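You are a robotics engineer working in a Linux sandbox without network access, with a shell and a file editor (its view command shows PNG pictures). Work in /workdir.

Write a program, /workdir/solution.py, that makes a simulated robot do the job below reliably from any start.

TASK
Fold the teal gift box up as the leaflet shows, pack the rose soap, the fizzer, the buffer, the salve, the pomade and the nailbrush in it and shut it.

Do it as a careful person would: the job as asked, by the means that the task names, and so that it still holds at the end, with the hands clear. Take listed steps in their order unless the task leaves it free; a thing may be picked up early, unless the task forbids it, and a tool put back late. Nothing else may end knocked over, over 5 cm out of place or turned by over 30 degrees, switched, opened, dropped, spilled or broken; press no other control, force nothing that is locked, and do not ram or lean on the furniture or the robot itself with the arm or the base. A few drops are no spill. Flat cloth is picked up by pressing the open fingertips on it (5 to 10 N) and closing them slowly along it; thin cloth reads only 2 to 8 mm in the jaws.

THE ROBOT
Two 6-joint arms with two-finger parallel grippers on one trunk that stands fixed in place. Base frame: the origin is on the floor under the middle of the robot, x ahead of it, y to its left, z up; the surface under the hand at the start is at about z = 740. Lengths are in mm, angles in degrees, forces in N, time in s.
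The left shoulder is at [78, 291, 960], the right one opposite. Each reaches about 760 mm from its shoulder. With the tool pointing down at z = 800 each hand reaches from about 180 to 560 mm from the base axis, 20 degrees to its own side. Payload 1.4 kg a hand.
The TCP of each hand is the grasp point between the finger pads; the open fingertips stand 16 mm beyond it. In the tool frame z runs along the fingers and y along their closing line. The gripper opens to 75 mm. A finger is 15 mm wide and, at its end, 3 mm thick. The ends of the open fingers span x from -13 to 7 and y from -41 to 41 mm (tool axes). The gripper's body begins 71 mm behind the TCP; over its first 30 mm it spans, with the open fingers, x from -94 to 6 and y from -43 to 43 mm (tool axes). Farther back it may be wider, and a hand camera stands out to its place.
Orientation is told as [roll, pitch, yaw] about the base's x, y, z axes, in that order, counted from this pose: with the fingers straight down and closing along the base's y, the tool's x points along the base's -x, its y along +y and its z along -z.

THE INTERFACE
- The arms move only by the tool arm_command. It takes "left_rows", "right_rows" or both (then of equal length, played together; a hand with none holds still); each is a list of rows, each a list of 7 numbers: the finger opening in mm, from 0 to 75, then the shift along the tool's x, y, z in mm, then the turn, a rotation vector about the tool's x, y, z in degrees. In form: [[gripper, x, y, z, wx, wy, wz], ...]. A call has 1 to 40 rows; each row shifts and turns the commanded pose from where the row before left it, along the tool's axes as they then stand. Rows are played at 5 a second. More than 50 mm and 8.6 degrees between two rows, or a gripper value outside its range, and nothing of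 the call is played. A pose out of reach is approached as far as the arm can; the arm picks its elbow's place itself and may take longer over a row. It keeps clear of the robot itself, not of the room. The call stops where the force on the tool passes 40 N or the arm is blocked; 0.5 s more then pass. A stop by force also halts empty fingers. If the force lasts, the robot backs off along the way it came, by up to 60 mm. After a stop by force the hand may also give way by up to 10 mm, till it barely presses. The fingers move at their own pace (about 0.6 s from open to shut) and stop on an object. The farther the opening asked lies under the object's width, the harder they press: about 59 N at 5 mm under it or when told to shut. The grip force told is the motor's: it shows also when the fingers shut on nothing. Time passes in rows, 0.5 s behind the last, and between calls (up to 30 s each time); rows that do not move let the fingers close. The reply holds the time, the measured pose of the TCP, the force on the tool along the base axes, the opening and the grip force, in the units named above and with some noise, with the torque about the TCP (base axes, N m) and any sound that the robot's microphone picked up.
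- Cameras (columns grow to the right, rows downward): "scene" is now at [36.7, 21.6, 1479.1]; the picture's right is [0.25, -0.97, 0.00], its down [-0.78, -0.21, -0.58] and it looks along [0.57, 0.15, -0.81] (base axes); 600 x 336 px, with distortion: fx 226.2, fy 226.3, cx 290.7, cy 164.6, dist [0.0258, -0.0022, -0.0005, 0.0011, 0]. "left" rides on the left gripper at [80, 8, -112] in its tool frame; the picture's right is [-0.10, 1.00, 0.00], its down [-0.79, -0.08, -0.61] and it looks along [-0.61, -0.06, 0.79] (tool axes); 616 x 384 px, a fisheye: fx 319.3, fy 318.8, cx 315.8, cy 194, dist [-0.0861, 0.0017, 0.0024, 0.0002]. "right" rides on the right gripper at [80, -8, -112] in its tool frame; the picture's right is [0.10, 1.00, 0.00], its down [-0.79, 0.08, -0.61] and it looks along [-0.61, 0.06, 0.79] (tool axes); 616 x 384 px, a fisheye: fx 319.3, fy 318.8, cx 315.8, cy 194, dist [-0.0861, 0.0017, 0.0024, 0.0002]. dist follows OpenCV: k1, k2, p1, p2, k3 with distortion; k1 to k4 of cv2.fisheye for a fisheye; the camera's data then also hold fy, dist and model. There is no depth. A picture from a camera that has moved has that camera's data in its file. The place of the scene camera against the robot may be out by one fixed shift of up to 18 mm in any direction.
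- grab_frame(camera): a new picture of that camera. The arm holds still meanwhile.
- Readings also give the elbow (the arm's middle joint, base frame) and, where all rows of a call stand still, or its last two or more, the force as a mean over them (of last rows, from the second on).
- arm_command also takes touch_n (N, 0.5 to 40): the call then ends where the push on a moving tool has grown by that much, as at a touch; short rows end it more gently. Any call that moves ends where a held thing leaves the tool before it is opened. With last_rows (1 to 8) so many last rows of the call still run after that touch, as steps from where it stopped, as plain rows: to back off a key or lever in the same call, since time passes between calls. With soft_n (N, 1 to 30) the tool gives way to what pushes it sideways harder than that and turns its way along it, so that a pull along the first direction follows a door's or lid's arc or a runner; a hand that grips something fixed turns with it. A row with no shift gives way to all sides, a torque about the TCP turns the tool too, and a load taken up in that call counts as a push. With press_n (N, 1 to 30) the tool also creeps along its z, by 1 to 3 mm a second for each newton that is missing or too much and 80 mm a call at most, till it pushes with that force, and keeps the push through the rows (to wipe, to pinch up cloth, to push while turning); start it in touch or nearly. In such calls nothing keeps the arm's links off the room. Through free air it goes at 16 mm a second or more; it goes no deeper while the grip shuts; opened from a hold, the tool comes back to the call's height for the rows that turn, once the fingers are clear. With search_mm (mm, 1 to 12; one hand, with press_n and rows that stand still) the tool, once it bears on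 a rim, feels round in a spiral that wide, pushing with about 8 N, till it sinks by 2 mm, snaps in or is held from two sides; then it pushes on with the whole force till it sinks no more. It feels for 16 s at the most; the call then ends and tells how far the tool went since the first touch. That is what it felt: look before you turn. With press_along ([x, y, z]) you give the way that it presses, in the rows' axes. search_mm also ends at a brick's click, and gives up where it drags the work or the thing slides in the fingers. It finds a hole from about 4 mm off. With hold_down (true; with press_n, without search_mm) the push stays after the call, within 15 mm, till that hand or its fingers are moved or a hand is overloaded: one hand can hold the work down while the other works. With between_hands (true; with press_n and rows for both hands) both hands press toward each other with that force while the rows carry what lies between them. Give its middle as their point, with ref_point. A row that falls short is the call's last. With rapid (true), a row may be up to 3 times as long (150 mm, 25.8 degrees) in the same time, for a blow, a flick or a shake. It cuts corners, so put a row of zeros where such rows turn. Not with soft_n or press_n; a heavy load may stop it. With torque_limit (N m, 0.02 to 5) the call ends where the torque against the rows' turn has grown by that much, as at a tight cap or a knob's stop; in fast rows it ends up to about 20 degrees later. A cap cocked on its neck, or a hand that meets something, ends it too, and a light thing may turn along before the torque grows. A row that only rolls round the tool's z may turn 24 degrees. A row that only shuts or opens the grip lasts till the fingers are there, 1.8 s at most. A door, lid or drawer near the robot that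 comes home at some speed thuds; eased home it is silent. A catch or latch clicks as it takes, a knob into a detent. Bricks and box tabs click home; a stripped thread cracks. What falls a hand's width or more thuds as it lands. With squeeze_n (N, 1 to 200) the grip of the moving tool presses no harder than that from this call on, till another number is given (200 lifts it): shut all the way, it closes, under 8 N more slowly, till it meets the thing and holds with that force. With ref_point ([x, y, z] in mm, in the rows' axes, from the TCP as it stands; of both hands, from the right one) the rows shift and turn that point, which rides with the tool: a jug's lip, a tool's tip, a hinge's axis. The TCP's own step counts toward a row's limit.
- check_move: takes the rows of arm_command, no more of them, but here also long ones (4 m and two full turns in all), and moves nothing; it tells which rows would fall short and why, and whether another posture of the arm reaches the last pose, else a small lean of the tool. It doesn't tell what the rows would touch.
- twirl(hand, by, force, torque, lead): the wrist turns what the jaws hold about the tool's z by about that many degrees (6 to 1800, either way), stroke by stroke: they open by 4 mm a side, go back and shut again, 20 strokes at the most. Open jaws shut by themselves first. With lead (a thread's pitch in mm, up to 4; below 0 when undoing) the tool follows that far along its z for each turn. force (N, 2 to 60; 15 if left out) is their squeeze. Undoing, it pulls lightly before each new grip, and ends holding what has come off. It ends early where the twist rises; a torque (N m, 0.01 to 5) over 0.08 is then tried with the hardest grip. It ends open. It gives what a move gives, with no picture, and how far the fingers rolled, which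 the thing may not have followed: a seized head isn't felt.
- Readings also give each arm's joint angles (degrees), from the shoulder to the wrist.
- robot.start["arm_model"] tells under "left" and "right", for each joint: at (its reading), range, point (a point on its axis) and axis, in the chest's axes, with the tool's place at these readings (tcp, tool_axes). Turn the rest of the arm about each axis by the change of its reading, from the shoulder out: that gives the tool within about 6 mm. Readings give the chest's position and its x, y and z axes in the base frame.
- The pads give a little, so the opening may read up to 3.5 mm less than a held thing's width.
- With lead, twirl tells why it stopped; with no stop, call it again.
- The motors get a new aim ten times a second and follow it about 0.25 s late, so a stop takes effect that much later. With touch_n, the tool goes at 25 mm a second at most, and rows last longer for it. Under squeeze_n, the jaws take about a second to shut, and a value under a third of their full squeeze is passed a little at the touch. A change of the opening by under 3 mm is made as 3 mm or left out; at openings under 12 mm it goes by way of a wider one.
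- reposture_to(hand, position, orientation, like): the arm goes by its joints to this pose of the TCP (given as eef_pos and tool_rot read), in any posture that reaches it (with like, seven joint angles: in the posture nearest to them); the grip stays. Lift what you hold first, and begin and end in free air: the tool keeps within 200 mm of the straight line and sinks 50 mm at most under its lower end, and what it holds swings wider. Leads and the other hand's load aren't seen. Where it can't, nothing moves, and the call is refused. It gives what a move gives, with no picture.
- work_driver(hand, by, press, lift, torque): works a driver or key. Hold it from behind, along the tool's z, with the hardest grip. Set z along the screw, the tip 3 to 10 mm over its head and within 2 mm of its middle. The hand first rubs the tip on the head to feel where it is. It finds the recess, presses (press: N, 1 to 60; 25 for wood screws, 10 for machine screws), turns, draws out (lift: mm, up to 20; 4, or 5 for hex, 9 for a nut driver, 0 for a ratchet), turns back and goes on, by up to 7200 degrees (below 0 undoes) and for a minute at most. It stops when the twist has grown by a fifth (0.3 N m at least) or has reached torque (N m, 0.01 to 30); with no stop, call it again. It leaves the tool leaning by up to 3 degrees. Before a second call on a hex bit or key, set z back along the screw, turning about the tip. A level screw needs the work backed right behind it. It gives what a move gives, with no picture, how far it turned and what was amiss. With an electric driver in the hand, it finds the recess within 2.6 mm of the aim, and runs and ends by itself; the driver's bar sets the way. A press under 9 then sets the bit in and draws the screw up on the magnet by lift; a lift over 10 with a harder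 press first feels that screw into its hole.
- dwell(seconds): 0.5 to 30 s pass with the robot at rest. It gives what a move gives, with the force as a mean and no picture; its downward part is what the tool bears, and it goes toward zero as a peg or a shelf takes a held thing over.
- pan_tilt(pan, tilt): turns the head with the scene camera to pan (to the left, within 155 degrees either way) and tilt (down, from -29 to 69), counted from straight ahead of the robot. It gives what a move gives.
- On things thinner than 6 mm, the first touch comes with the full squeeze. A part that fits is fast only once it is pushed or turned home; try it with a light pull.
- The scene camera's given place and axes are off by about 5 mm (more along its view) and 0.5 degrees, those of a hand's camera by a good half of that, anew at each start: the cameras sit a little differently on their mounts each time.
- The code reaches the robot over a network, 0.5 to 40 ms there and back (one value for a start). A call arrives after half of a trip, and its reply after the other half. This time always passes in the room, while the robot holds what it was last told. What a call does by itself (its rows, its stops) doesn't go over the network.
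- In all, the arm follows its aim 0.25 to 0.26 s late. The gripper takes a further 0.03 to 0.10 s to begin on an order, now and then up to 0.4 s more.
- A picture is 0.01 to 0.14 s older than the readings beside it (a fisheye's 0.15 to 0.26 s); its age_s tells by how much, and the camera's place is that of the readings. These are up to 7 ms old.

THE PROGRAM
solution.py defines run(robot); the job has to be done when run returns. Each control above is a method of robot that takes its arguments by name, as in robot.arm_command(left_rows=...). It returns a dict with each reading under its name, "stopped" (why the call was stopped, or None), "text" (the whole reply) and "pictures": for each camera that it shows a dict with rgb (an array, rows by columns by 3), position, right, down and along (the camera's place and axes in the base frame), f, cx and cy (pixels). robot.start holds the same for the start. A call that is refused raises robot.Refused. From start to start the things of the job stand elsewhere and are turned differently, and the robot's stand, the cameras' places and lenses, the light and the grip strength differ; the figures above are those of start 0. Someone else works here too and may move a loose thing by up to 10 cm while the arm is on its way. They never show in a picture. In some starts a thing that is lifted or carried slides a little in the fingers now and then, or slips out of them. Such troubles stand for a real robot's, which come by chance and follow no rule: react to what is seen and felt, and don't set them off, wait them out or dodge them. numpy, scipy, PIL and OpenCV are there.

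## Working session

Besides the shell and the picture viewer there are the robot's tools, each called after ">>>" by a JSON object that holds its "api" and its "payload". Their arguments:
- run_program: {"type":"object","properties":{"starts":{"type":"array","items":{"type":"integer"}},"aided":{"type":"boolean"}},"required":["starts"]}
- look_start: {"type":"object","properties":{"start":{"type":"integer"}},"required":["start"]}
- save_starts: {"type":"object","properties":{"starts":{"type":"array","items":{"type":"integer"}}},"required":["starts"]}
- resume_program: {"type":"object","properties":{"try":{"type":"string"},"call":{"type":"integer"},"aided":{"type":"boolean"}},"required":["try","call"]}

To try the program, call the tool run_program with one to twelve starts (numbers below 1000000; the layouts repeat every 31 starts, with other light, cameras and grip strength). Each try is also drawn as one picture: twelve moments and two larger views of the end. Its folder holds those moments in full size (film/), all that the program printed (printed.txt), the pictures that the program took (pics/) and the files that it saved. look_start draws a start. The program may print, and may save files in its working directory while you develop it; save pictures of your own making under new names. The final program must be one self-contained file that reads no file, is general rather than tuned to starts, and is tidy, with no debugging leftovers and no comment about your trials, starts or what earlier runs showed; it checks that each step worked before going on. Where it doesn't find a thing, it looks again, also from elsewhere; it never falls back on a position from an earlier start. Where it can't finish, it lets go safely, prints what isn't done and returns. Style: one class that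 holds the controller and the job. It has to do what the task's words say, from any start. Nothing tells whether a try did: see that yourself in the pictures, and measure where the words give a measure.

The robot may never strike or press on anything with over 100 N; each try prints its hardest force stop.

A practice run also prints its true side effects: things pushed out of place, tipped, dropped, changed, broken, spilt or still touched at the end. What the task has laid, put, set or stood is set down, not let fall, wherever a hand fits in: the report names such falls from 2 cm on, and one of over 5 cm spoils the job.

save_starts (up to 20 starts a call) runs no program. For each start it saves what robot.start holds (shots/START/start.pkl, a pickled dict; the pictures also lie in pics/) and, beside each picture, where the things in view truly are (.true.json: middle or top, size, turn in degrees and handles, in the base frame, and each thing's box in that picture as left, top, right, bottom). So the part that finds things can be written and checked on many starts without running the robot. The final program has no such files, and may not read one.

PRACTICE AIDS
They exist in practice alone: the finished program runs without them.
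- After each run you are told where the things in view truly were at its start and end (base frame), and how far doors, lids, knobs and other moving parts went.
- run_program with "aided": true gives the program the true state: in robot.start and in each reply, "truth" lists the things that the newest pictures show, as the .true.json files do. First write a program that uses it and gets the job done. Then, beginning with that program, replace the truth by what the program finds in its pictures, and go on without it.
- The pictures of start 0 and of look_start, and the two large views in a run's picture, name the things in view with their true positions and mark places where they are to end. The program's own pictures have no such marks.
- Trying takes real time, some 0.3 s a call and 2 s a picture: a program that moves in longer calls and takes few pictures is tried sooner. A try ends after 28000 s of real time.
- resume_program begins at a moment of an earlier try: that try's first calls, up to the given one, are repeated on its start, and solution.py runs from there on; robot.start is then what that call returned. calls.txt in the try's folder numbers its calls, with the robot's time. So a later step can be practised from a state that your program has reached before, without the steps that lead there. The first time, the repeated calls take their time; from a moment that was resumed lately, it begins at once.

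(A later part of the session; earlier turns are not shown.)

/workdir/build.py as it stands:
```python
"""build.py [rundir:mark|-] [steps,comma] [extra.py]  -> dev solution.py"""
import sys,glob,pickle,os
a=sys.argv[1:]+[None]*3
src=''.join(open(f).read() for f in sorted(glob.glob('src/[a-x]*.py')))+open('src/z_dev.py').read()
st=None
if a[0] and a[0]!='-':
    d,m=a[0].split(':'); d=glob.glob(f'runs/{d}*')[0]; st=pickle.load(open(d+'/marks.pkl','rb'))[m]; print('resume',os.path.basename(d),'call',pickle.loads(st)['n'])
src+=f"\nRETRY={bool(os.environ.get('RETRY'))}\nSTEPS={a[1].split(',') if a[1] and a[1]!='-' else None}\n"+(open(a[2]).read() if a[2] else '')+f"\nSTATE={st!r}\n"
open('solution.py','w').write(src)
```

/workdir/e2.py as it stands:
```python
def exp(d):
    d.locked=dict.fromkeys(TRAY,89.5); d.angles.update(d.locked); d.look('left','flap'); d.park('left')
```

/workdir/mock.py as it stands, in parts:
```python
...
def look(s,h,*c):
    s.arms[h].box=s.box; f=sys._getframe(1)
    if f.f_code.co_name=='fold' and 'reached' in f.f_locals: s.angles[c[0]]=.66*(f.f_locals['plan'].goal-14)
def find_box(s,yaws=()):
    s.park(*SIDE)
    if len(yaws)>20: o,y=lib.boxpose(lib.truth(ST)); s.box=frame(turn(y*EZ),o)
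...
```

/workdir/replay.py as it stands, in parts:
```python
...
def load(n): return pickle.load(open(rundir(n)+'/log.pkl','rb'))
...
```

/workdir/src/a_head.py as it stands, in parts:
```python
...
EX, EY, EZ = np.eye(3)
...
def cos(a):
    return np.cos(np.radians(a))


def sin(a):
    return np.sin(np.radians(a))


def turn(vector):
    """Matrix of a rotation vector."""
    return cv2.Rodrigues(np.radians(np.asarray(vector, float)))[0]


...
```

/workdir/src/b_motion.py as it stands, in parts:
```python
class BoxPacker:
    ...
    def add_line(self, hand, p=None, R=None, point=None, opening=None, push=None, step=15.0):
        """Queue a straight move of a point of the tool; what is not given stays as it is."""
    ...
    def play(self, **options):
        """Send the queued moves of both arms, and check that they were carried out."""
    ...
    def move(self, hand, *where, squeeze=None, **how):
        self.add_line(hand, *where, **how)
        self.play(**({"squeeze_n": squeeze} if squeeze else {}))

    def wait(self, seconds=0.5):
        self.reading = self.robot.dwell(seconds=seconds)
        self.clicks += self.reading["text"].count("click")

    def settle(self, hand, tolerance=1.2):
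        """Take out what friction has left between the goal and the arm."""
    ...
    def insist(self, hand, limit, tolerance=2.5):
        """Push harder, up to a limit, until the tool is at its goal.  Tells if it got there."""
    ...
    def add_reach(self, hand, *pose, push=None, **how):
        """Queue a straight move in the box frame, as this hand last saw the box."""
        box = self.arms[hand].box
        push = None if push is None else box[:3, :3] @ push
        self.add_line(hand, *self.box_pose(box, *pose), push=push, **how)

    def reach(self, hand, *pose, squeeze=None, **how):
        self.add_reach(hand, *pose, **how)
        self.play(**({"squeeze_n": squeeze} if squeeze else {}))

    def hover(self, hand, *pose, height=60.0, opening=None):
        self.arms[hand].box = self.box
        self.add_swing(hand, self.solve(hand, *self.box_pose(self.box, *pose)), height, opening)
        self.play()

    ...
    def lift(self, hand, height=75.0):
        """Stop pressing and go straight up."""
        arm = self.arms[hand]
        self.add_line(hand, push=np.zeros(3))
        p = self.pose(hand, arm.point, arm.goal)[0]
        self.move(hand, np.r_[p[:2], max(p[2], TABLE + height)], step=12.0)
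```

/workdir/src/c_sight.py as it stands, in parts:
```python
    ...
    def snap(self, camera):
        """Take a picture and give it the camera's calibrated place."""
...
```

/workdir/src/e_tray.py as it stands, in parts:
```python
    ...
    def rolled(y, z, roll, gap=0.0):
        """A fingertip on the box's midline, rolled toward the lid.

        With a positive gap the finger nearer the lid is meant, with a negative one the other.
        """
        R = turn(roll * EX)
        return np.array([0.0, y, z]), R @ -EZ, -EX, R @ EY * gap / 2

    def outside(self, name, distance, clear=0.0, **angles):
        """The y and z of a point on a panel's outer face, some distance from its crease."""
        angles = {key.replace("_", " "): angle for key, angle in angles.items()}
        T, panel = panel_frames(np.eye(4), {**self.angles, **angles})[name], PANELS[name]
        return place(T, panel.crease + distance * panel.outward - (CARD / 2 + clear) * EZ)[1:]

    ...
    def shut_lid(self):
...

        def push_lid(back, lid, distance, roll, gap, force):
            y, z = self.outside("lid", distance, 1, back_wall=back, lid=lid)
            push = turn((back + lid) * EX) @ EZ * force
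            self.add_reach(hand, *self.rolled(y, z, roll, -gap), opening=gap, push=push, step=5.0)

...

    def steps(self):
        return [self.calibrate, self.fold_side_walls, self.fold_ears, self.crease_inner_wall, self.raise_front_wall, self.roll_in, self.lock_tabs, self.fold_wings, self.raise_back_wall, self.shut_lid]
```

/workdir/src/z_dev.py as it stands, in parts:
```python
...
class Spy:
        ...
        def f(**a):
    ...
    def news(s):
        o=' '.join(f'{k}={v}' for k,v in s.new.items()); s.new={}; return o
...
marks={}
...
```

```bash
cd /workdir && cat mock.py replay.py | head -150; python3 -c "
import pickle
print(list(pickle.load(open('runs/059_start31/marks.pkl','rb'))))"; tail -20 runs/059_start31/printed.txt
```

```text
"""kinematic dry run of solution.py; vision is stubbed"""
import sys,io,contextlib,pickle,numpy as np
g={}; exec(compile(open('solution.py').read(),'solution.py','exec'),g); globals().update({k:v for k,v in g.items() if not k.startswith('__')})
import lib
ST=int(sys.argv[1]) if len(sys.argv)>1 else 31
JOINT_STIFFNESS[:]=1e9; JOINT_FRICTION[:]=1e-6
R0=np.diag([-1.,1,-1]); D=[]; msgs=[]
class Mock:
    mock=True
    class Refused(Exception): pass
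    def __init__(s):
        s.start=pickle.loads(STATE)['reading'] if STATE else lib.start(ST); s.L={**s.start,'text':'time','truth':[],'stopped':None}
        s.T={h:(np.array(s.L[h+'_eef_pos']),lib.rpy(*s.L[h+'_tool_rot'])) for h in SIDE}; s.n=0
    def arm_command(s,left_rows=None,right_rows=None,**k):
        rows={h:r for h,r in (('left',left_rows),('right',right_rows)) if r}; w={}; d=D[0]; s.n+=1
        for i in range(len(left_rows or right_rows)):
            for h,r in rows.items():
                r=r[i]; assert np.linalg.norm(r[1:4])<50 and np.linalg.norm(r[4:])<8.6,r
                p,R=s.T[h]; p=p+R@r[1:4]; R=R@turn(r[4:]); s.T[h]=p,R; q=inverse_kinematics(h,p,R)
                s.L.update({h+'_eef_pos':list(p),h+'_tool_rot':list(lib.to_rpy(R)),h+'_joint angles':list(np.insert(q,2,0)),h+'_opening':r[0]})
                if joint_margin(q)<3: w[h+' q']=q.round()
            B={h:arm_spheres(h,inverse_kinematics(h,*s.T[h]),d.arms[h].cal,s.L[h+'_opening']) for h in SIDE}
            a,b=B['left'],B['right']; m=(np.linalg.norm(a[:,None,:3]-b[:,:3],axis=2)-a[:,3:]-b[:,3]).min()
            if m<20: w['hands']=round(min(w.get('hands',99),m))
            for h in rows:
                C=B[h]; z=(C[56:,2]-C[56:,3]).min()-740
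                if z<22: w[h+' table']=round(min(z,w.get(h+' table',99)))
                C=C[:-6]; z=(np.hypot(np.maximum(C[:,0]-160-d.arms[h].cal[6],0),np.maximum(C[:,2]-893,0))-C[:,3]).min()
                if z<15: w[h+' deck']=round(min(z,w.get(h+' deck',99)))
                fr=panel_frames(d.box,d.angles); T=np.array(list(fr.values()))[EDGES.owners]; Pp=np.einsum('nij,nj->ni',T[:,:3,:3],EDGES.points)+T[:,:3,3]
                Cc=B[h][16:]; dd=np.linalg.norm(Cc[:,None,:3]-Pp,axis=2)-Cc[:,3:]; z=dd.min()
                if z<6 and z<w.get(h+' box',(99,))[0]: i_,j_=np.unravel_index(dd.argmin(),dd.shape); w[h+' box']=(round(z),int(i_+16),list(PANELS)[EDGES.owners[j_]])
                z=(C[:,0]+C[:,3]).max()
                if z>620: w[h+' xmax']=round(max(z,w.get(h+' xmax',0)))
            s.L['time']+=.2
        if w:
            f=sys._getframe(); ln=[]
            while f:
                if f.f_code.co_filename=='solution.py' and f.f_code.co_name not in('f','play','run','move','reach'): ln.append(f'{f.f_code.co_name}:{f.f_lineno}'+(' '+f.f_locals['name'] if 'name' in f.f_locals else ''))
                f=f.f_back
            msgs.append(f'call {s.n} {w} {ln[:3]}')
        return dict(s.L)
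    def dwell(s,**k): return dict(s.L)
    pan_tilt=dwell
def init(s,r):
    BoxPacker.__init__(s,r); D.append(s)
def add_row(s,h):
    if not hasattr(s,'synced'):
        s.synced=1
        for k,a in s.arms.items(): m.T[k]=a.command=forward_kinematics(k,a.goal)[:2]
    BoxPacker.add_row(s,h)
def look(s,h,*c):
    s.arms[h].box=s.box; f=sys._getframe(1)
    if f.f_code.co_name=='fold' and 'reached' in f.f_locals: s.angles[c[0]]=.66*(f.f_locals['plan'].goal-14)
def find_box(s,yaws=()):
    s.park(*SIDE)
    if len(yaws)>20: o,y=lib.boxpose(lib.truth(ST)); s.box=frame(turn(y*EZ),o)
def cal(s,h):
    for q in s.viewpoints(h,12): s.add_swing(h,q); s.play()
    s.park(h); return True
Dev.snap=lambda s,c:None; Dev.__init__=init; Dev.look=look; Dev.find_box=find_box; Dev.calibrate_arm=cal; Dev.add_row=add_row
m=Mock(); out=io.StringIO()
with contextlib.redirect_stdout(out): run(m)
print('\n'.join([l for l in out.getvalue().split('\n') if l.startswith(('FAIL','#'))]+msgs[:int(os.environ.get('N',12))])); print('calls',m.n,'time',round(m.L['time']),'warnings',len(msgs))
"""offline helpers on the real source: load(run) -> (start, log); Replay robot gives logged replies in order"""
import glob,pickle,sys
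exec(''.join(open(f).read() for f in sorted(glob.glob('/workdir/src/[a-z]*.py'))))
STATE=None;STEPS=None;RETRY=False
def rundir(n): return glob.glob(f'/workdir/runs/{n}*')[0]
def load(n): return pickle.load(open(rundir(n)+'/log.pkl','rb'))
def mark(n,m): return pickle.loads(pickle.load(open(rundir(n)+'/marks.pkl','rb'))[m])
class Replay:
    mock=True
    class Refused(Exception): pass
    def __init__(s,n,at=0):
        s.start,s.log=load(n); s.i=0; s.seek(at)
    def seek(s,at): s.i=next((i for i,l in enumerate(s.log) if l[0]>at),0)
    def __getattr__(s,k):
        def f(**a):
            j=next(i for i in range(s.i,len(s.log)) if s.log[i][1]=='grab_frame')
            if k=='grab_frame': s.i=j+1; return s.log[j][3]
            return s.log[j-1][3]
        return f
def view_at(d,r,call):
    r.seek(call-1); cam=r.log[r.i][2]['camera']; d.robot=r; return d.snap(cam)
def draw(view,box,angles,reach=3,sc=1.5):
    im=cv2.resize(np.uint8(view.rgb[...,::-1]),None,fx=sc,fy=sc,interpolation=cv2.INTER_CUBIC)
    P,A,O,F=outline(view,panel_frames(box,angles))
    if len(P):
        px,found=find_edges(view,P,A,F,reach)
        for a,b,f,fr in zip(project(view,P),px,found,F):
            cv2.circle(im,tuple(np.int32(np.round((a+.5)*sc-.5))),1,((0,255,0) if fr else (255,255,0)) if f and np.linalg.norm(a-b)<1.5 else ((0,0,255) if fr else (255,0,255)),-1)
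    return im[::-1,::-1].copy() if view.camera!='scene' else im
def tile(ims,cols,out='/workdir/v/a.png'):
    H=max(i.shape[0] for i in ims);W=max(i.shape[1] for i in ims); o=np.zeros((-(-len(ims)//cols)*H,cols*W,3),np.uint8)
    for k,i in enumerate(ims): o[k//cols*H:k//cols*H+i.shape[0],k%cols*W:k%cols*W+i.shape[1]]=i
    cv2.imwrite(out,o)
def state(spec):
    n,m=spec.split(':'); r=Replay(n); d=BoxPacker(r); st=mark(n,m); st.pop('n'); restore(d,st); return d
def gap_between(a,b): return (np.linalg.norm(a[:,None,:3]-b[:,:3],axis=2)-a[:,3:]-b[:,3]).min()
['exp', 'fold_wings', '649', '652', '666', '669', '682', '696', '708', '724', '739', '742', '754', '766', '780', '795', '800', '812', '825', '841', '860', 'end']
 look 668 r q0.95 
 look 671 l q0.88 
 found 681 [ 399.1 -100.5  740. ] yaw-0.2 box=399,-95,y0,t0
 look 684 l q1.00 far wing~-1(0) 
 look 698 l q1.00 far wing~28(26) far wing=26
 look 710 l q1.00 far wing~46(45) box=401,-94,y-1,t0 far wing=45
 look 726 l q1.00 far wing~72(71) box=403,-95,y-1,t0 far wing=71
 look 741 l q1.00 far wing~93(93) box=405,-95,y-1,t0 far wing=93
 look 744 l q0.99 near wing~-1(0) 
 look 756 l q1.00 near wing~22(20) near wing=20
 look 768 l q1.00 near wing~39(39) near wing=39 box=403,-97,y-2,t0
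 look 782 l q0.98 near wing~67(67) near wing=67
L look 799 l q0.96 near wing~93(94) near wing=94 box=405,-99,y-3,t0
 look 802 l q0.90 flap~-2(0) 
 look 814 l q0.89 flap~28(27) box=406,-95,y-3,t0 flap=27
L look 829 l q0.87 flap~64(63) flap=63 box=425,-98,y2,t0
 look 843 l q0.79 flap~92(92) flap=92 box=431,-100,y3,t0
LLLLL look 864 l q0.87 flap~91(92) flap=92 box=430,-125,y2,t0
== end 865
last {'box': array([ 430., -125.,    2.,    0.]), 'inner wall': 91, 'front wall': 89, 'rim': 88, 'near front ear': 90, 'near wall': 89, 'far wall': 89, 'near back ear': 75, 'far back ear': 76, 'far wing': 93, 'near wing': 94, 'flap': 92}
```

```bash
cd /workdir && python3 build.py 059:825 exp,raise_back_wall,shut_lid e2.py && N=40 python3 mock.py
```

```text
resume 059_start31 call 825
FAILED 836 RuntimeError('the far back ear does not stay in') [('raise_back_wall', 1242), ('tuck_back_ears', 1235)]
call 6 {'right box': (-2, 31, 'front wall')} ['grip:586', 'take_tray:1212', 'raise_back_wall:1241']
call 7 {'right box': (-3, 24, 'front wall')} ['take_tray:1215', 'raise_back_wall:1241']
call 8 {'right box': (-3, 25, 'rim')} ['tuck_back_ears:1221', 'raise_back_wall:1242']
call 10 {'left box': (3, 22, 'far back ear')} ['tuck_back_ears:1230 far back ear', 'raise_back_wall:1242']
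calls 11 time 1683 warnings 4
```

```bash
cd /workdir && python3 - <<'E'
s=open('mock.py').read()
s=s.replace("def find_box(s,yaws=()):","    if f.f_code.co_name=='tuck_back_ears': s.angles[c[0]]+=9\ndef find_box(s,yaws=()):")
open('mock.py','w').write(s)
E
N=40 python3 mock.py
```

```text
call 6 {'right box': (-2, 31, 'front wall')} ['grip:586', 'take_tray:1212', 'raise_back_wall:1241']
call 7 {'right box': (-3, 24, 'front wall')} ['take_tray:1215', 'raise_back_wall:1241']
call 8 {'right box': (-3, 25, 'rim')} ['tuck_back_ears:1221', 'raise_back_wall:1242']
call 10 {'left box': (2, 22, 'far back ear')} ['tuck_back_ears:1230 far back ear', 'raise_back_wall:1242']
call 13 {'left box': (-2, 16, 'near back ear')} ['tuck_back_ears:1230 near back ear', 'raise_back_wall:1242']
call 15 {'right box': (-3, 25, 'rim')} ['tuck_back_ears:1236 near back ear', 'raise_back_wall:1242']
call 17 {'right box': (-2, 16, 'front wall')} ['raise_back_wall:1245']
call 18 {'left box': (-1, 16, 'flap')} ['raise_back_wall:1247']
call 19 {'right box': (-2, 28, 'inner wall')} ['raise_back_wall:1249']
call 20 {'right box': (-3, 25, 'rim')} ['raise_back_wall:1250']
call 28 {'right box': (-3, 25, 'rim')} ['raise_back_wall:1263']
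call 36 {'left box': (-8, 33, 'flap')} ['shut_lid:1301']
call 37 {'left box': (-14, 56, 'flap')} ['shut_lid:1301']
call 43 {'left box': (-6, 50, 'far wing')} ['shut_lid:1307']
call 44 {'left box': (-20, 69, 'near wing')} ['shut_lid:1307']
call 48 {'right box': (5, 23, 'flap')} ['shut_lid:1313']
call 49 {'right box': (-5, 16, 'flap')} ['shut_lid:1316']
call 50 {'right box': (2, 16, 'flap')} ['shut_lid:1317']
calls 52 time 1753 warnings 18
```

>>> {"api": "resume_program", "payload": {"try": "059_start31", "call": 825, "aided": true}}

```text
start 31: the program ran to its end; ended at 1786 s after 70 calls; force stops 0; side effects: gift lid is still touched; picture: runs/066_start31/film.png
truly, at the start (base frame, mm): teal gift box middle [359.0, 27.0, 741.0], turned -3.0 degrees; rose soap middle [613.0, -288.0, 750.0], turned -164.0 degrees; teal gift box inside top [359.0, 28.0, 743.0], turned -3.0 degrees; fizzer middle [375.0, -283.0, 750.0], turned 110.0 degrees; buffer middle [538.0, 491.0, 750.0], turned -153.0 degrees; salve middle [450.0, -396.0, 749.0], turned -7.0 degrees; pomade middle [365.0, 473.0, 749.0], turned -169.0 degrees; nailbrush middle [549.0, 362.0, 750.0], turned -120.0 degrees; teal gift box lid flap middle [375.0, 330.0, 741.0], turned to 0.0 degrees (shut 90.0, open 0.0); teal gift box left lid wing middle [260.0, 243.0, 741.0], turned to 0.0 degrees (shut 90.0, open 0.0); teal gift box lid middle [370.0, 234.0, 741.0], turned to 0.0 degrees (shut 90.0, open 0.0); teal gift box inner wall middle [351.0, -135.0, 741.0], turned to -0.0 degrees (shut 90.0, open 0.0); teal gift box wall top middle [352.0, -107.0, 741.0], turned to -0.0 degrees (shut 90.0, open 0.0); teal gift box left back ear middle [244.0, 139.0, 741.0], turned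 to 0.0 degrees (shut 90.0, open 0.0); teal gift box right lid wing middle [481.0, 231.0, 741.0], turned to 0.0 degrees (shut 90.0, open 0.0); teal gift box front wall middle [354.0, -79.0, 741.0], turned to -0.0 degrees (shut 90.0, open 0.0)
truly, at the end (base frame, mm): teal gift box middle [397.0, -111.0, 741.0], turned -1.0 degrees; rose soap middle [613.0, -288.0, 750.0], turned -164.0 degrees; teal gift box inside top [397.0, -110.0, 743.0], turned -1.0 degrees; fizzer middle [378.0, -337.0, 750.0], turned 90.0 degrees; salve middle [450.0, -396.0, 749.0], turned -7.0 degrees; nailbrush middle [549.0, 362.0, 750.0], turned -120.0 degrees; teal gift box back wall middle [398.0, -29.0, 766.0], turned to 88.9 degrees (shut 90.0, open 0.0); teal gift box wall top middle [396.0, -190.0, 791.0], turned to 85.4 degrees (shut 90.0, open 0.0); teal gift box lid middle [397.0, -73.0, 853.0], turned to 36.2 degrees (shut 90.0, open 0.0); teal gift box left back ear middle [328.0, -33.0, 766.0], turned to 91.8 degrees (shut 90.0, open 0.0); teal gift box front wall middle [396.0, -193.0, 766.0], turned to 89.4 degrees (shut 90.0, open 0.0); teal gift box inner wall middle [396.0, -186.0, 767.0], turned to 93.7 degrees (shut 90.0, open 0.0); teal gift box right back ear middle [467.0, -35.0, 766.0], turned to 91.8 degrees (shut 90.0, open 0.0); teal gift box lid flap middle [396.0, -137.0, 913.0], turned to 63.2 degrees (shut 90.0, open 0.0); teal gift box left front ear middle [328.0, -189.0, 766.0], turned to 89.6 degrees (shut 90.0, open 0.0); teal gift box left lid wing middle [306.0, -89.0, 845.0], turned to 94.0 degrees (shut 90.0, open 0.0)
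truly, parts that move: teal gift box lid flap turns from 90 (shut) to 0 (open) degrees: 0 at the start, 0 to 120.5 on the way, 63.2 at the end; teal gift box left lid wing turns from 90 (shut) to 0 (open) degrees: 0 at the start, 0 to 162.3 on the way, 94 at the end; teal gift box lid turns from 90 (shut) to 0 (open) degrees: 0 at the start, -0.5 to 48.3 on the way, 36.2 at the end; teal gift box inner wall turns from 90 (shut) to 0 (open) degrees: -0 at the start, -0 to 94 on the way, 93.7 at the end; teal gift box wall top turns from 90 (shut) to 0 (open) degrees: -0 at the start, -0 to 89.8 on the way, 85.4 at the end; teal gift box left back ear turns from 90 (shut) to 0 (open) degrees: 0 at the start, 0 to 172 on the way, 91.8 at the end; teal gift box right lid wing turns from 90 (shut) to 0 (open) degrees: 0 at the start, 0 to 93.1 on the way, 93.1 at the end; teal gift box front wall turns from 90 (shut) to 0 (open) degrees: -0 at the start, -0 to 90.5 on the way, 89.4 at the end
e_back_wall r at 3 -76 22 e 3 2 4 F -1 -1 -2 g9/0 f34 box=396,-72,y0,t2 lid=12
 . 864 raise_back_wall r at 5 -76 12 e 5 3 -6 F -1 -1 -10 g9/0 f34 box=399,-71,y0,t2
 . 865 raise_back_wall l at -1 206 112 e -1 -1 -3 F -1 -0 2 g0/0 f0 
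 . 866 raise_back_wall l at -1 168 125 e -1 2 1 F 0 -3 0 g0/0 f0 
 . 867 raise_back_wall l at -1 128 92 e -1 -1 3 F -0 -2 -1 g0/0 f0 lid=9 back wall=60
 . 868 raise_back_wall l at -1 103 59 e -0 -2 3 F 0 -4 -1 g0/0 f0 back wall=73 lid=3
 . 869 raise_back_wall l at -1 85 62 e -0 -2 2 F 0 -5 -1 g0/0 f0 box=399,-74,y0,t1 back wall=91
 . 870 raise_back_wall l at -1 128 48 e -1 1 -6 F 0 1 2 g0/0 f0 back wall=50 lid=1
 . 871 raise_back_wall l at 1 205 138 e 1 -1 0 F -0 2 2 g0/0 f0 rim=87
 . 872 raise_back_wall r at 3 -78 12 e 3 0 -6 F -0 -0 1 g9/0 f34 box=397,-74,y0,t0
 . 873 grip r at -1 -79 13 e -0 -1 -5 F -0 0 1 g40/40 f0 inner wall=94 rim=85
 . 874 raise_back_wall r at 1 -80 89 e 1 -1 3 F 0 -0 2 g40/40 f0 
 look 876 r q0.95 back wall~50(50) 
== shut_lid from call 876 t=1752
 . 877 shut_lid r at 1 -82 91 e 1 0 4 F 0 -1 1 g0/0 f24 
 look 879 r q0.81 back wall~47(50) 
 . 880 shut_lid r at 2 -79 63 e 2 -0 3 F 0 1 -1 g0/0 f24 
 . 881 shut_lid r at 0 -78 59 e 0 1 -1 F -0 1 -1 g0/0 f25 
 . 882 shut_lid r at -2 -77 55 e -2 2 3 F 0 2 -7 g0/0 f24 
 . 883 shut_lid r at -3 -74 55 e -3 5 3 F -0 5 -22 g0/0 f24 rim=87
 . 884 shut_lid l at -1 192 147 e -1 -0 -2 F -1 -0 1 g0/0 f0 
 . 885 shut_lid l at -1 128 178 e -1 -1 1 F 0 -1 -0 g0/0 f0 lid=5
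 . 886 shut_lid l at -0 51 172 e 0 -0 -1 F 0 -2 -1 g0/0 f0 lid=15
 . 887 shut_lid l at 0 18 153 e 0 0 1 F -1 -1 -2 g0/0 f0 lid=32
 . 888 shut_lid l at 0 -6 129 e 0 -6 5 F -0 -0 -2 g0/0 f0 lid=48
 . 889 shut_lid r at -4 -75 54 e -4 4 2 F 0 1 -2 g0/0 f24 
 . 890 shut_lid r at 2 -125 103 e 2 0 3 F 0 -1 2 g0/0 f24 box=397,-79,y0,t0 back wall=91
 . 891 shut_lid l at -0 8 104 e -0 -5 3 F 0 1 -1 g20/20 f0 box=397,-94,y-1,t0
 . 892 shut_lid l at 0 23 84 e 0 -7 2 F 0 1 -2 g40/40 f1 box=397,-103,y-1,t0
 . 893 shut_lid l at 1 40 68 e 1 -3 -2 F 0 0 -3 g52/52 f0 box=397,-111,y-1,t0 back wall=89 lid=37
 look 895 r q0.00 lid~66(37) 
FAILED 895 RuntimeError('the box is not where it was') [('shut_lid', 1309), ('look', 1370), ('look', 797)]
last {'box': array([ 397., -111.,   -1.,    0.]), 'flap': 63, 'near wing': 94, 'near back ear': 92, 'far back ear': 92, 'near wall': 89, 'far wall': 89, 'far wing': 93, 'near front ear': 90, 'rim': 87, 'front wall': 89, 'inner wall': 94, 'far front ear': 90, 'lid': 37, 'back wall': 89}
```

View /workdir/runs/066_start31/film.png

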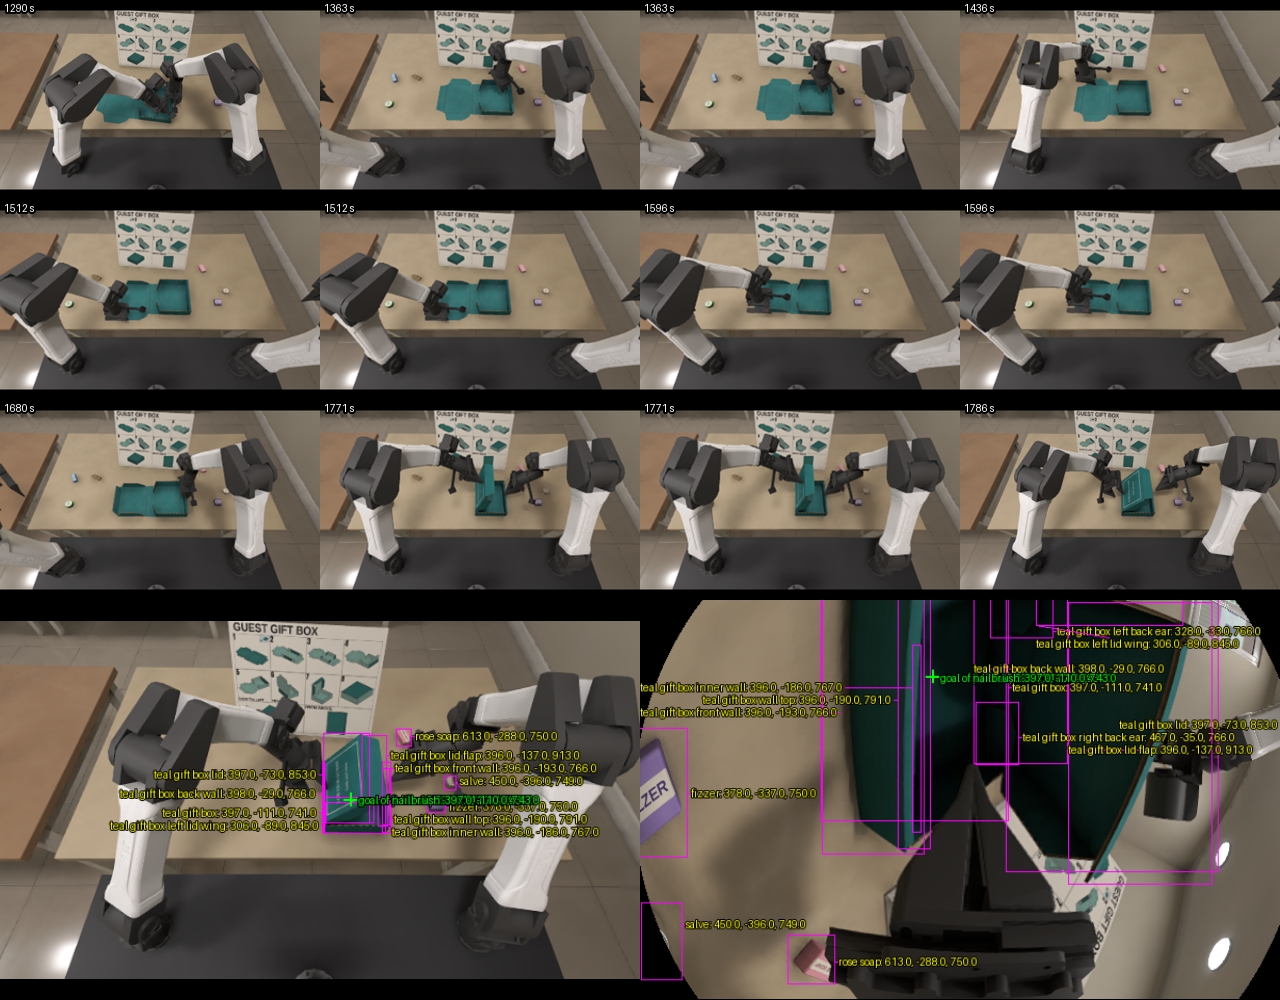

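```bash
cd /workdir && head -40 runs/066_start31/printed.txt
```

```text
== exp from call 825 t=1653
 look 829 l q0.90 flap~64(63) box=425,-98,y2,t0 flap=63 near wing=94 near back ear=75 far back ear=76 near wall=89 far wall=89 far wing=93
== raise_back_wall from call 830 t=1662
 . 831 take_tray r at 0 -79 83 e 1 -1 -2 F 0 0 0 g46/45 f0 near front ear=90 rim=88 front wall=89 inner wall=91 far front ear=90
 look 835 r q0.88 
 . 836 take_tray r at 1 -77 20 e 1 1 2 F -0 0 -4 g46/45 f0 
 . 837 take_tray r at -1 -78 17 e -1 0 -1 F -0 -0 -4 g46/45 f0 
 . 838 grip r at -2 -79 15 e -2 -1 -3 F -0 -0 -2 g9/0 f33 inner wall=92
 . 839 take_tray r at 1 -80 18 e 1 -2 0 F 0 0 -0 g9/0 f34 box=392,-76,y0,t0
 look 841 r q0.96 
 . 842 tuck_back_ears r at -2 -79 12 e -0 -2 -3 F 0 0 -13 g9/0 f34 
 . 843 tuck_back_ears l at 46 81 90 e -2 -1 -1 F 1 -2 -2 g0/0 f0 
 look 845 l q0.97 far back ear~74(76) 
 . 846 tuck_back_ears l at 88 38 29 e 3 8 1 F 3 -1 -1 g0/0 f0 box=397,-76,y-2,t0 far back ear=172
 . 847 tuck_back_ears l at 57 53 84 e 2 2 -2 F -1 1 3 g0/0 f0 far back ear=92
 look 849 l q0.88 far back ear~91(92) 
 . 850 tuck_back_ears l at -49 119 79 e -1 1 -1 F -0 1 3 g0/0 f0 
 look 852 l q0.93 near back ear~75(75) 
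 . 853 tuck_back_ears l at -87 38 26 e -2 8 -2 F -3 -1 -2 g0/0 f0 box=395,-76,y-1,t0 near back ear=172
 . 854 tuck_back_ears l at -55 51 83 e 0 1 -1 F 0 1 3 g0/0 f0 near back ear=92
 look 856 l q0.92 near back ear~92(92) 
 . 857 tuck_back_ears r at -1 -79 12 e 1 -2 -2 F -0 0 2 g9/0 f33 
 . 858 raise_back_wall l at 0 326 75 e 1 1 -0 F 0 1 1 g0/0 f0 box=393,-76,y-1,t1
 look 860 l q0.99 
 . 861 raise_back_wall r at 0 -87 20 e 0 -2 1 F 1 0 1 g9/0 f33 box=393,-83,y1,t20
 . 862 raise_back_wall l at -1 240 31 e -1 0 -2 F 1 -1 -0 g0/0 f0 
 . 863 raise_back_wall r at 3 -76 22 e 3 2 4 F -1 -1 -2 g9/0 f34 box=396,-72,y0,t2 lid=12
 . 864 raise_back_wall r at 5 -76 12 e 5 3 -6 F -1 -1 -10 g9/0 f34 box=399,-71,y0,t2
 . 865 raise_back_wall l at -1 206 112 e -1 -1 -3 F -1 -0 2 g0/0 f0 
 . 866 raise_back_wall l at -1 168 125 e -1 2 1 F 0 -3 0 g0/0 f0 
 . 867 raise_back_wall l at -1 128 92 e -1 -1 3 F -0 -2 -1 g0/0 f0 lid=9 back wall=60
 . 868 raise_back_wall l at -1 103 59 e -0 -2 3 F 0 -4 -1 g0/0 f0 back wall=73 lid=3
 . 869 raise_back_wall l at -1 85 62 e -0 -2 2 F 0 -5 -1 g0/0 f0 box=399,-74,y0,t1 back wall=91
 . 870 raise_back_wall l at -1 128 48 e -1 1 -6 F 0 1 2 g0/0 f0 back wall=50 lid=1
 . 871 raise_back_wall l at 1 205 138 e 1 -1 0 F -0 2 2 g0/0 f0 rim=87
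 . 872 raise_back_wall r at 3 -78 12 e 3 0 -6 F -0 -0 1 g9/0 f34 box=397,-74,y0,t0
 . 873 grip r at -1 -79 13 e -0 -1 -5 F -0 0 1 g40/40 f0 inner wall=94 rim=85
 . 874 raise_back_wall r at 1 -80 89 e 1 -1 3 F 0 -0 2 g40/40 f0 
 look 876 r q0.95 back wall~50(50) 
== shut_lid from call 876 t=1752
```

```bash
cd /workdir && python3 - <<'E'
s=open('src/e_tray.py').read()
i=s.index("        def push_lid("); j=s.index("    def steps(self)")
new='''        def push_lid(back, lid, distance, roll, force):
            y, z = self.outside("lid", distance, 1, back_wall=back, lid=lid)
            push = turn((back + lid) * EX) @ EZ * force
            self.reach(hand, *self.rolled(y, z, roll), opening=0.0, push=push, step=5.0)

        def push_flap(lid, flap, clear, force):
            y, z = self.outside("flap", 22, clear, back_wall=90, lid=lid, flap=flap)
            push = force * np.array([0, sin(lid), -cos(lid)]) - min(force, 1.5) * EZ
            self.add_reach(front, *self.rolled(y, z, 55), push=push, step=4.0)

        self.hover(front, *self.rolled(-85, 85, 50, -6), opening=0.0)
        self.look(front, "back wall")
        self.reach(front, *self.rolled(-79, 60, 50, -6), step=8.0)
        self.settle(front)
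        self.reach(front, *self.rolled(-79, 52, 50, -6), push=-5 * EZ, step=1.5)
        self.reach(front, *self.rolled(-79, 52, 50, -6), push=2 * EY - 15 * EZ, step=4.0)
        for stage in (
            (54, 0, 135, -68, 0),
            (72, 5, 132, -64, 1),
            (90, 15, 126, -58, 1),
            (91, 32, 120, -48, 1),
            (91, 48, 115, -40, 1.5),
            (91, 64, 110, -35, 2),
        ):
            push_lid(*stage)
        self.move(front, push=0 * EZ)
        self.add_reach(front, *self.rolled(-85, 62, 55), step=4.0)
        self.add_reach(front, *self.rolled(-120, 75, 55), step=8.0)
        self.reach(front, *self.rolled(-120, 125, 35))
        self.angles.update({"back wall": 90.0, "lid": 64.0})
        self.look(front, "lid")
        lid, flap = self.angles["lid"], self.angles["flap"]
        push_flap(lid, flap, 12, 0)
        self.play()
        self.settle(front)
        push_flap(lid + 3, flap, 3, 1)
        self.play()
        self.lift(hand, 125)
        self.add_reach(hand, *self.rolled(105, 80, -50))
        self.reach(hand, *self.rolled(100, 38, -55), step=8.0)
        self.reach(hand, *self.rolled(85, 38, -55), step=3.0)
        self.settle(hand)
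        for lid, flap, force in ((68, 75, 4), (69, 88, 8), (70, 104, 11), (76, 104, 11), (81, 100, 10)):
            push_flap(lid, flap, 3, force)
            self.add_line(hand, push=-force * EY, step=4.0)
            self.play()
            self.insist(hand, 16.0)
            self.insist(front, 16.0)
            self.look_dev(front)
        push_flap(81, 88, 3, 2)
        self.add_line(hand, push=-2 * EY, step=4.0)
        self.play()
        self.reach(front, *self.rolled(-110, 80, 55), push=0 * EY, step=6.0)
        self.look_dev(front)
        self.reach(front, *self.rolled(-100, 110, 40))
        self.look_dev(front)
        self.reach(front, *self.rolled(-55, 100, 30), step=6.0)
        self.reach(front, *self.rolled(-58, 55, 30), push=-6 * EZ, step=3.0)
        self.look_dev(front)
        self.reach(hand, *self.rolled(120, 70, -50), push=0 * EY)
        self.lift(front, 110)
        self.wait(3)
        self.look_dev(front)
        self.wait(30)
        self.look_dev(front)

    def look_dev(self, hand):
        self.snap(hand)
        print("    seen", self.robot.news())

'''
open('src/e_tray.py','w').write(s[:i]+new+s[j:])
E
python3 build.py 066:shut_lid shut_lid && N=40 python3 mock.py
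```

```text
resume 066_start31 call 876
call 5 {'left box': (-4, 18, 'lid')} ['push_lid:1281', 'shut_lid:1302']
call 6 {'left box': (-11, 44, 'flap')} ['push_lid:1281', 'shut_lid:1302']
call 7 {'left box': (-12, 53, 'flap')} ['push_lid:1281', 'shut_lid:1302']
call 19 {'right box': (5, 23, 'flap')} ['shut_lid:1323']
call 20 {'right box': (-2, 23, 'flap')} ['shut_lid:1323']
call 21 {'right box': (-6, 16, 'flap')} ['shut_lid:1323']
call 22 {'right box': (2, 26, 'flap')} ['shut_lid:1323']
call 26 {'right box': (5, 16, 'lid')} ['shut_lid:1334']
call 27 {'right box': (-6, 33, 'flap')} ['shut_lid:1335']
call 29 {'right box': (-6, 33, 'flap')} ['lift:686', 'shut_lid:1338']
calls 29 time 1794 warnings 10
```

>>> {"api": "resume_program", "payload": {"try": "066_start31", "call": 876, "aided": true}}

```text
start 31: the program ran to its end; ended at 1899 s after 88 calls; force stops 0; side effects: none; picture: runs/067_start31/film.png
truly, at the start (base frame, mm): teal gift box middle [359.0, 27.0, 741.0], turned -3.0 degrees; rose soap middle [613.0, -288.0, 750.0], turned -164.0 degrees; teal gift box inside top [359.0, 28.0, 743.0], turned -3.0 degrees; fizzer middle [375.0, -283.0, 750.0], turned 110.0 degrees; buffer middle [538.0, 491.0, 750.0], turned -153.0 degrees; salve middle [450.0, -396.0, 749.0], turned -7.0 degrees; pomade middle [365.0, 473.0, 749.0], turned -169.0 degrees; nailbrush middle [549.0, 362.0, 750.0], turned -120.0 degrees; teal gift box lid flap middle [375.0, 330.0, 741.0], turned to 0.0 degrees (shut 90.0, open 0.0); teal gift box left lid wing middle [260.0, 243.0, 741.0], turned to 0.0 degrees (shut 90.0, open 0.0); teal gift box lid middle [370.0, 234.0, 741.0], turned to 0.0 degrees (shut 90.0, open 0.0); teal gift box inner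 wall middle [351.0, -135.0, 741.0], turned to -0.0 degrees (shut 90.0, open 0.0); teal gift box wall top middle [352.0, -107.0, 741.0], turned to -0.0 degrees (shut 90.0, open 0.0); teal gift box left back ear middle [244.0, 139.0, 741.0], turned to 0.0 degrees (shut 90.0, open 0.0); teal gift box right lid wing middle [481.0, 231.0, 741.0], turned to 0.0 degrees (shut 90.0, open 0.0); teal gift box front wall middle [354.0, -79.0, 741.0], turned to -0.0 degrees (shut 90.0, open 0.0)
truly, at the end (base frame, mm): teal gift box middle [394.0, -138.0, 741.0], turned 0.0 degrees; rose soap middle [613.0, -288.0, 750.0], turned -164.0 degrees; teal gift box inside top [394.0, -136.0, 743.0], turned 0.0 degrees; fizzer middle [378.0, -337.0, 750.0], turned 90.0 degrees; buffer middle [538.0, 491.0, 750.0], turned -153.0 degrees; salve middle [450.0, -396.0, 749.0], turned -7.0 degrees; pomade middle [365.0, 473.0, 749.0], turned -169.0 degrees; nailbrush middle [549.0, 362.0, 750.0], turned -120.0 degrees; teal gift box lid middle [394.0, -18.0, 855.0], turned to 35.8 degrees (shut 90.0, open 0.0); teal gift box wall top middle [393.0, -216.0, 791.0], turned to 85.1 degrees (shut 90.0, open 0.0); teal gift box back wall middle [394.0, -40.0, 760.0], turned to 49.5 degrees (shut 90.0, open 0.0); teal gift box inner wall middle [393.0, -212.0, 767.0], turned to 94.0 degrees (shut 90.0, open 0.0); teal gift box front wall middle [393.0, -219.0, 766.0], turned to 89.4 degrees (shut 90.0, open 0.0); teal gift box right lid wing middle [485.0, -37.0, 860.0], turned to 93.0 degrees (shut 90.0, open 0.0); teal gift box left lid wing middle [303.0, -36.0, 860.0], turned to 94.0 degrees (shut 90.0, open 0.0); teal gift box right side middle [491.0, -138.0, 766.0], turned to 89.1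 degrees (shut 90.0, open 0.0)
truly, parts that move: teal gift box lid flap turns from 90 (shut) to 0 (open) degrees: 0 at the start, 0 to 73.8 on the way, 73.8 at the end; teal gift box left lid wing turns from 90 (shut) to 0 (open) degrees: 0 at the start, 0 to 94.1 on the way, 94 at the end; teal gift box lid turns from 90 (shut) to 0 (open) degrees: 0 at the start, -0.5 to 66.9 on the way, 35.8 at the end; teal gift box inner wall turns from 90 (shut) to 0 (open) degrees: -0 at the start, -0 to 94 on the way, 94 at the end; teal gift box wall top turns from 90 (shut) to 0 (open) degrees: -0 at the start, -0 to 88.4 on the way, 85.1 at the end; teal gift box left back ear turns from 90 (shut) to 0 (open) degrees: 0 at the start, 0 to 172 on the way, 91.6 at the end; teal gift box right lid wing turns from 90 (shut) to 0 (open) degrees: 0 at the start, 0 to 93.1 on the way, 93 at the end; teal gift box front wall turns from 90 (shut) to 0 (open) degrees: -0 at the start, -0 to 90.6 on the way, 89.4 at the end
sist r at -2 -78 91 e -2 -1 -1 F 0 -1 1 g0/0 f24 
 . 908 insist r at -2 -77 92 e -1 -0 -1 F 1 -1 1 g0/0 f24 
    seen 
 . 911 shut_lid r at -5 -61 82 e -5 13 -4 F -0 1 -0 g0/0 f24 box=394,-130,y0,t0
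 . 912 insist l at 1 78 44 e 2 -8 6 F 0 2 0 g0/0 f0 
 . 913 insist l at 2 85 39 e 2 -0 2 F -0 2 0 g0/0 f0 
 . 914 insist l at -4 87 36 e -3 2 -2 F -0 1 -0 g0/0 f0 
 . 915 insist l at -3 87 35 e -2 1 -2 F 0 1 0 g0/0 f0 
 . 916 insist r at -5 -69 81 e -5 5 -6 F -0 -1 1 g0/0 f24 
 . 917 insist r at -2 -75 83 e -2 -1 -4 F 0 -1 1 g0/0 f24 
 . 918 insist r at -1 -74 86 e -1 -0 -1 F 0 -1 2 g0/0 f25 
    seen 
 . 921 shut_lid r at -9 -51 78 e -9 18 -3 F -0 2 -1 g0/0 f25 box=394,-137,y0,t0
 . 922 insist l at 2 77 43 e 4 -8 6 F -0 2 0 g0/0 f0 
 . 923 insist l at -0 86 38 e 1 0 1 F 0 2 0 g0/0 f0 
 . 924 insist r at -5 -64 75 e -5 5 -6 F 0 -1 -0 g0/0 f25 
 . 925 insist r at -2 -69 78 e -2 -0 -4 F 0 -1 1 g0/0 f24 
 . 926 insist r at -0 -70 81 e 0 -1 -1 F 0 -1 1 g0/0 f24 
    seen 
 . 929 shut_lid r at -6 -54 67 e -6 18 2 F -0 1 -1 g0/0 f24 
 . 930 insist l at 3 78 43 e 4 -8 6 F -0 2 0 g0/0 f0 
 . 931 insist l at -2 87 37 e -0 1 0 F 0 2 0 g0/0 f0 
 . 932 insist r at -5 -66 62 e -5 6 -3 F -0 -2 0 g0/0 f24 
 . 933 insist r at -1 -72 61 e -1 -0 -4 F -0 -2 1 g0/0 f24 
 . 934 insist r at -0 -73 63 e -0 -2 -3 F -0 -1 1 g0/0 f24 
 . 935 insist r at 1 -73 67 e 1 -1 1 F -0 -1 1 g0/0 f24 
    seen 
 . 938 shut_lid r at -7 -57 56 e -7 17 4 F -0 1 -0 g0/0 f24 
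 . 939 insist l at -0 79 40 e 2 -7 4 F -0 3 1 g0/0 f0 
 . 940 insist l at -2 85 38 e 0 -0 1 F -0 2 0 g0/0 f0 
 . 941 insist r at -3 -67 51 e -3 6 -1 F -0 -2 0 g0/0 f24 
 . 942 insist r at -1 -73 49 e -1 0 -3 F -0 -2 1 g0/0 f25 
 . 943 insist r at -0 -75 50 e -0 -1 -2 F -0 -2 1 g0/0 f24 
    seen 
 . 946 shut_lid r at -0 -75 52 e -0 3 -2 F -0 -1 -0 g0/0 f24 
 . 947 shut_lid r at 3 -109 82 e 3 1 2 F 0 -1 0 g0/0 f24 
    seen 
 . 950 shut_lid r at 2 -99 112 e 2 1 2 F -1 -0 -0 g0/0 f24 
    seen 
 . 953 shut_lid r at 3 -54 104 e 3 1 4 F -0 1 -2 g0/0 f24 
 . 954 shut_lid r at -3 -68 40 e -3 -10 -15 F 0 0 -2 g0/0 f24 
    seen 
 . 957 shut_lid l at -1 118 69 e -1 -2 -0 F -0 3 2 g0/0 f0 
 . 958 shut_lid r at 1 -61 112 e 2 -3 2 F 0 -0 2 g0/0 f24 
    seen 
    seen 
== end 964
last {'box': array([ 394., -137.,    0.,    0.]), 'flap': 74, 'rim': 85, 'front wall': 89, 'inner wall': 94, 'near front ear': 90, 'far wing': 93, 'near wing': 94, 'near wall': 89, 'far wall': 89, 'lid': 36, 'back wall': 49, 'near back ear': 92, 'far back ear': 92}
```

```bash
cd /workdir && head -32 runs/067_start31/printed.txt; ls runs/067_start31/pics | head -20
```

```text
== shut_lid from call 876 t=1752
 . 877 shut_lid r at 1 -84 89 e 1 -1 2 F 0 0 0 g0/0 f24 box=397,-75,y0,t0 flap=63 rim=85 front wall=89 inner wall=94 near front ear=90 far wing=93 near wing=94
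 look 879 r q0.87 back wall~47(0) near wall=89
 . 880 shut_lid r at 1 -79 62 e 1 -0 2 F 0 1 -1 g0/0 f24 far wall=89
 . 881 shut_lid r at 1 -79 60 e 1 -0 0 F -0 1 -1 g0/0 f24 
 . 882 shut_lid r at 1 -80 60 e 1 -1 -0 F 0 1 -1 g0/0 f24 
 . 883 shut_lid r at -0 -79 61 e -0 -0 1 F 0 1 -0 g0/0 f24 
 . 884 shut_lid r at -0 -79 56 e 0 0 4 F 0 2 -6 g0/0 f24 
 . 885 shut_lid r at -1 -78 56 e -1 1 4 F 0 4 -17 g0/0 f24 
 . 886 push_lid l at -1 191 147 e -1 -0 -2 F 1 -1 1 g0/0 f0 lid=2
 . 887 push_lid l at -1 127 176 e -1 -2 -0 F -1 -0 -0 g0/0 f0 lid=5
 . 888 push_lid l at -0 52 172 e -0 1 -0 F 0 -3 -1 g0/0 f0 lid=14
 . 889 push_lid l at -0 17 153 e -0 -1 1 F -0 -2 -2 g0/0 f0 lid=33
 . 890 push_lid l at -0 -9 130 e -0 -5 3 F -1 0 -2 g0/0 f0 lid=49
 . 891 push_lid l at -1 -22 99 e -0 -4 0 F -0 0 -2 g0/0 f0 lid=65 back wall=91
 . 892 shut_lid r at -1 -78 56 e -1 1 4 F -0 2 -2 g0/0 f24 
 . 893 shut_lid r at 1 -120 128 e 1 -0 3 F -1 0 -1 g0/0 f24 
 look 895 r q0.98 lid~66(65) 
 . 896 shut_lid r at 1 -84 108 e 1 -0 -1 F 0 -0 1 g0/0 f24 
 . 897 shut_lid r at 1 -81 93 e 1 -0 0 F -0 3 -2 g0/0 f24 flap=68 lid=67
 . 898 shut_lid l at -1 -19 123 e -0 -1 -0 F 0 1 1 g0/0 f0 
 . 899 shut_lid l at -1 100 38 e -1 -0 -0 F 0 1 1 g0/0 f0 near back ear=92 far back ear=92
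 . 900 shut_lid l at -1 86 37 e -0 1 -1 F 0 -2 -1 g0/0 f0 flap=71
 . 901 shut_lid l at 0 85 37 e 0 -0 -1 F 1 -2 -0 g0/0 f0 flap=74
 . 902 shut_lid r at -2 -72 90 e -2 5 -3 F -0 2 -1 g0/0 f24 box=395,-119,y0,t0 back wall=52 lid=36
 . 903 insist l at -1 79 41 e -1 -6 3 F -0 2 1 g0/0 f0 back wall=49
 . 904 insist l at 1 84 39 e 1 -1 1 F -0 3 1 g0/0 f0 
 . 905 insist r at -2 -74 90 e -1 4 -3 F -0 -0 0 g0/0 f24 
 . 906 insist r at -3 -76 91 e -3 1 -2 F -0 -1 1 g0/0 f24 
 . 907 insist r at -2 -78 91 e -2 -1 -1 F 0 -1 1 g0/0 f24 
 . 908 insist r at -2 -77 92 e -1 -0 -1 F 1 -1 1 g0/0 f24 
    seen 
1005_right.json
1005_right.png
1015_right.json
1015_right.png
1023_right.json
1023_right.png
1027_right.json
1027_right.png
1030_right.json
1030_right.png
1034_right.json
1034_right.png
1039_right.json
1039_right.png
1042_right.json
1042_right.png
953_right.json
953_right.png
956_right.json
956_right.png
```

```bash
cd /workdir && cat > e4.py <<'E'
def exp(self):
    front, hand = self.front_hand, self.lid_hand
    def push_flap(lid, flap, clear, force):
        y, z = self.outside("flap", 20, clear, back_wall=90, lid=lid, flap=flap)
        push = force * np.array([0, sin(lid), -cos(lid)]) - min(force, 1.5) * EZ
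        self.add_reach(front, *self.rolled(y, z, 55), push=push, step=4.0)
    self.look(front, "lid")
    lid, flap = self.angles["lid"], self.angles["flap"]
    push_flap(lid, flap, 12, 0)
    self.play()
    self.settle(front)
    push_flap(lid + 3, flap, 3, 1)
    self.play()
    self.lift(hand, 125)
    self.add_reach(hand, *self.rolled(105, 80, -50))
    self.reach(hand, *self.rolled(100, 44, -55), step=8.0)
    self.look_dev(front); self.snap('scene')
    self.reach(hand, *self.rolled(89, 44, -55), step=3.0)
    for force in range(2,11):
        push_flap(69, 70+force*3, 3, force)
        self.play()
        self.add_line(hand, push=-(force-1) * EY, step=4.0)
        self.play()
        self.snap('scene'); self.snap(front)
        if self.robot.seen['lid']<50: break
E
python3 build.py 067:893 exp e4.py
```

```text
resume 067_start31 call 893
```

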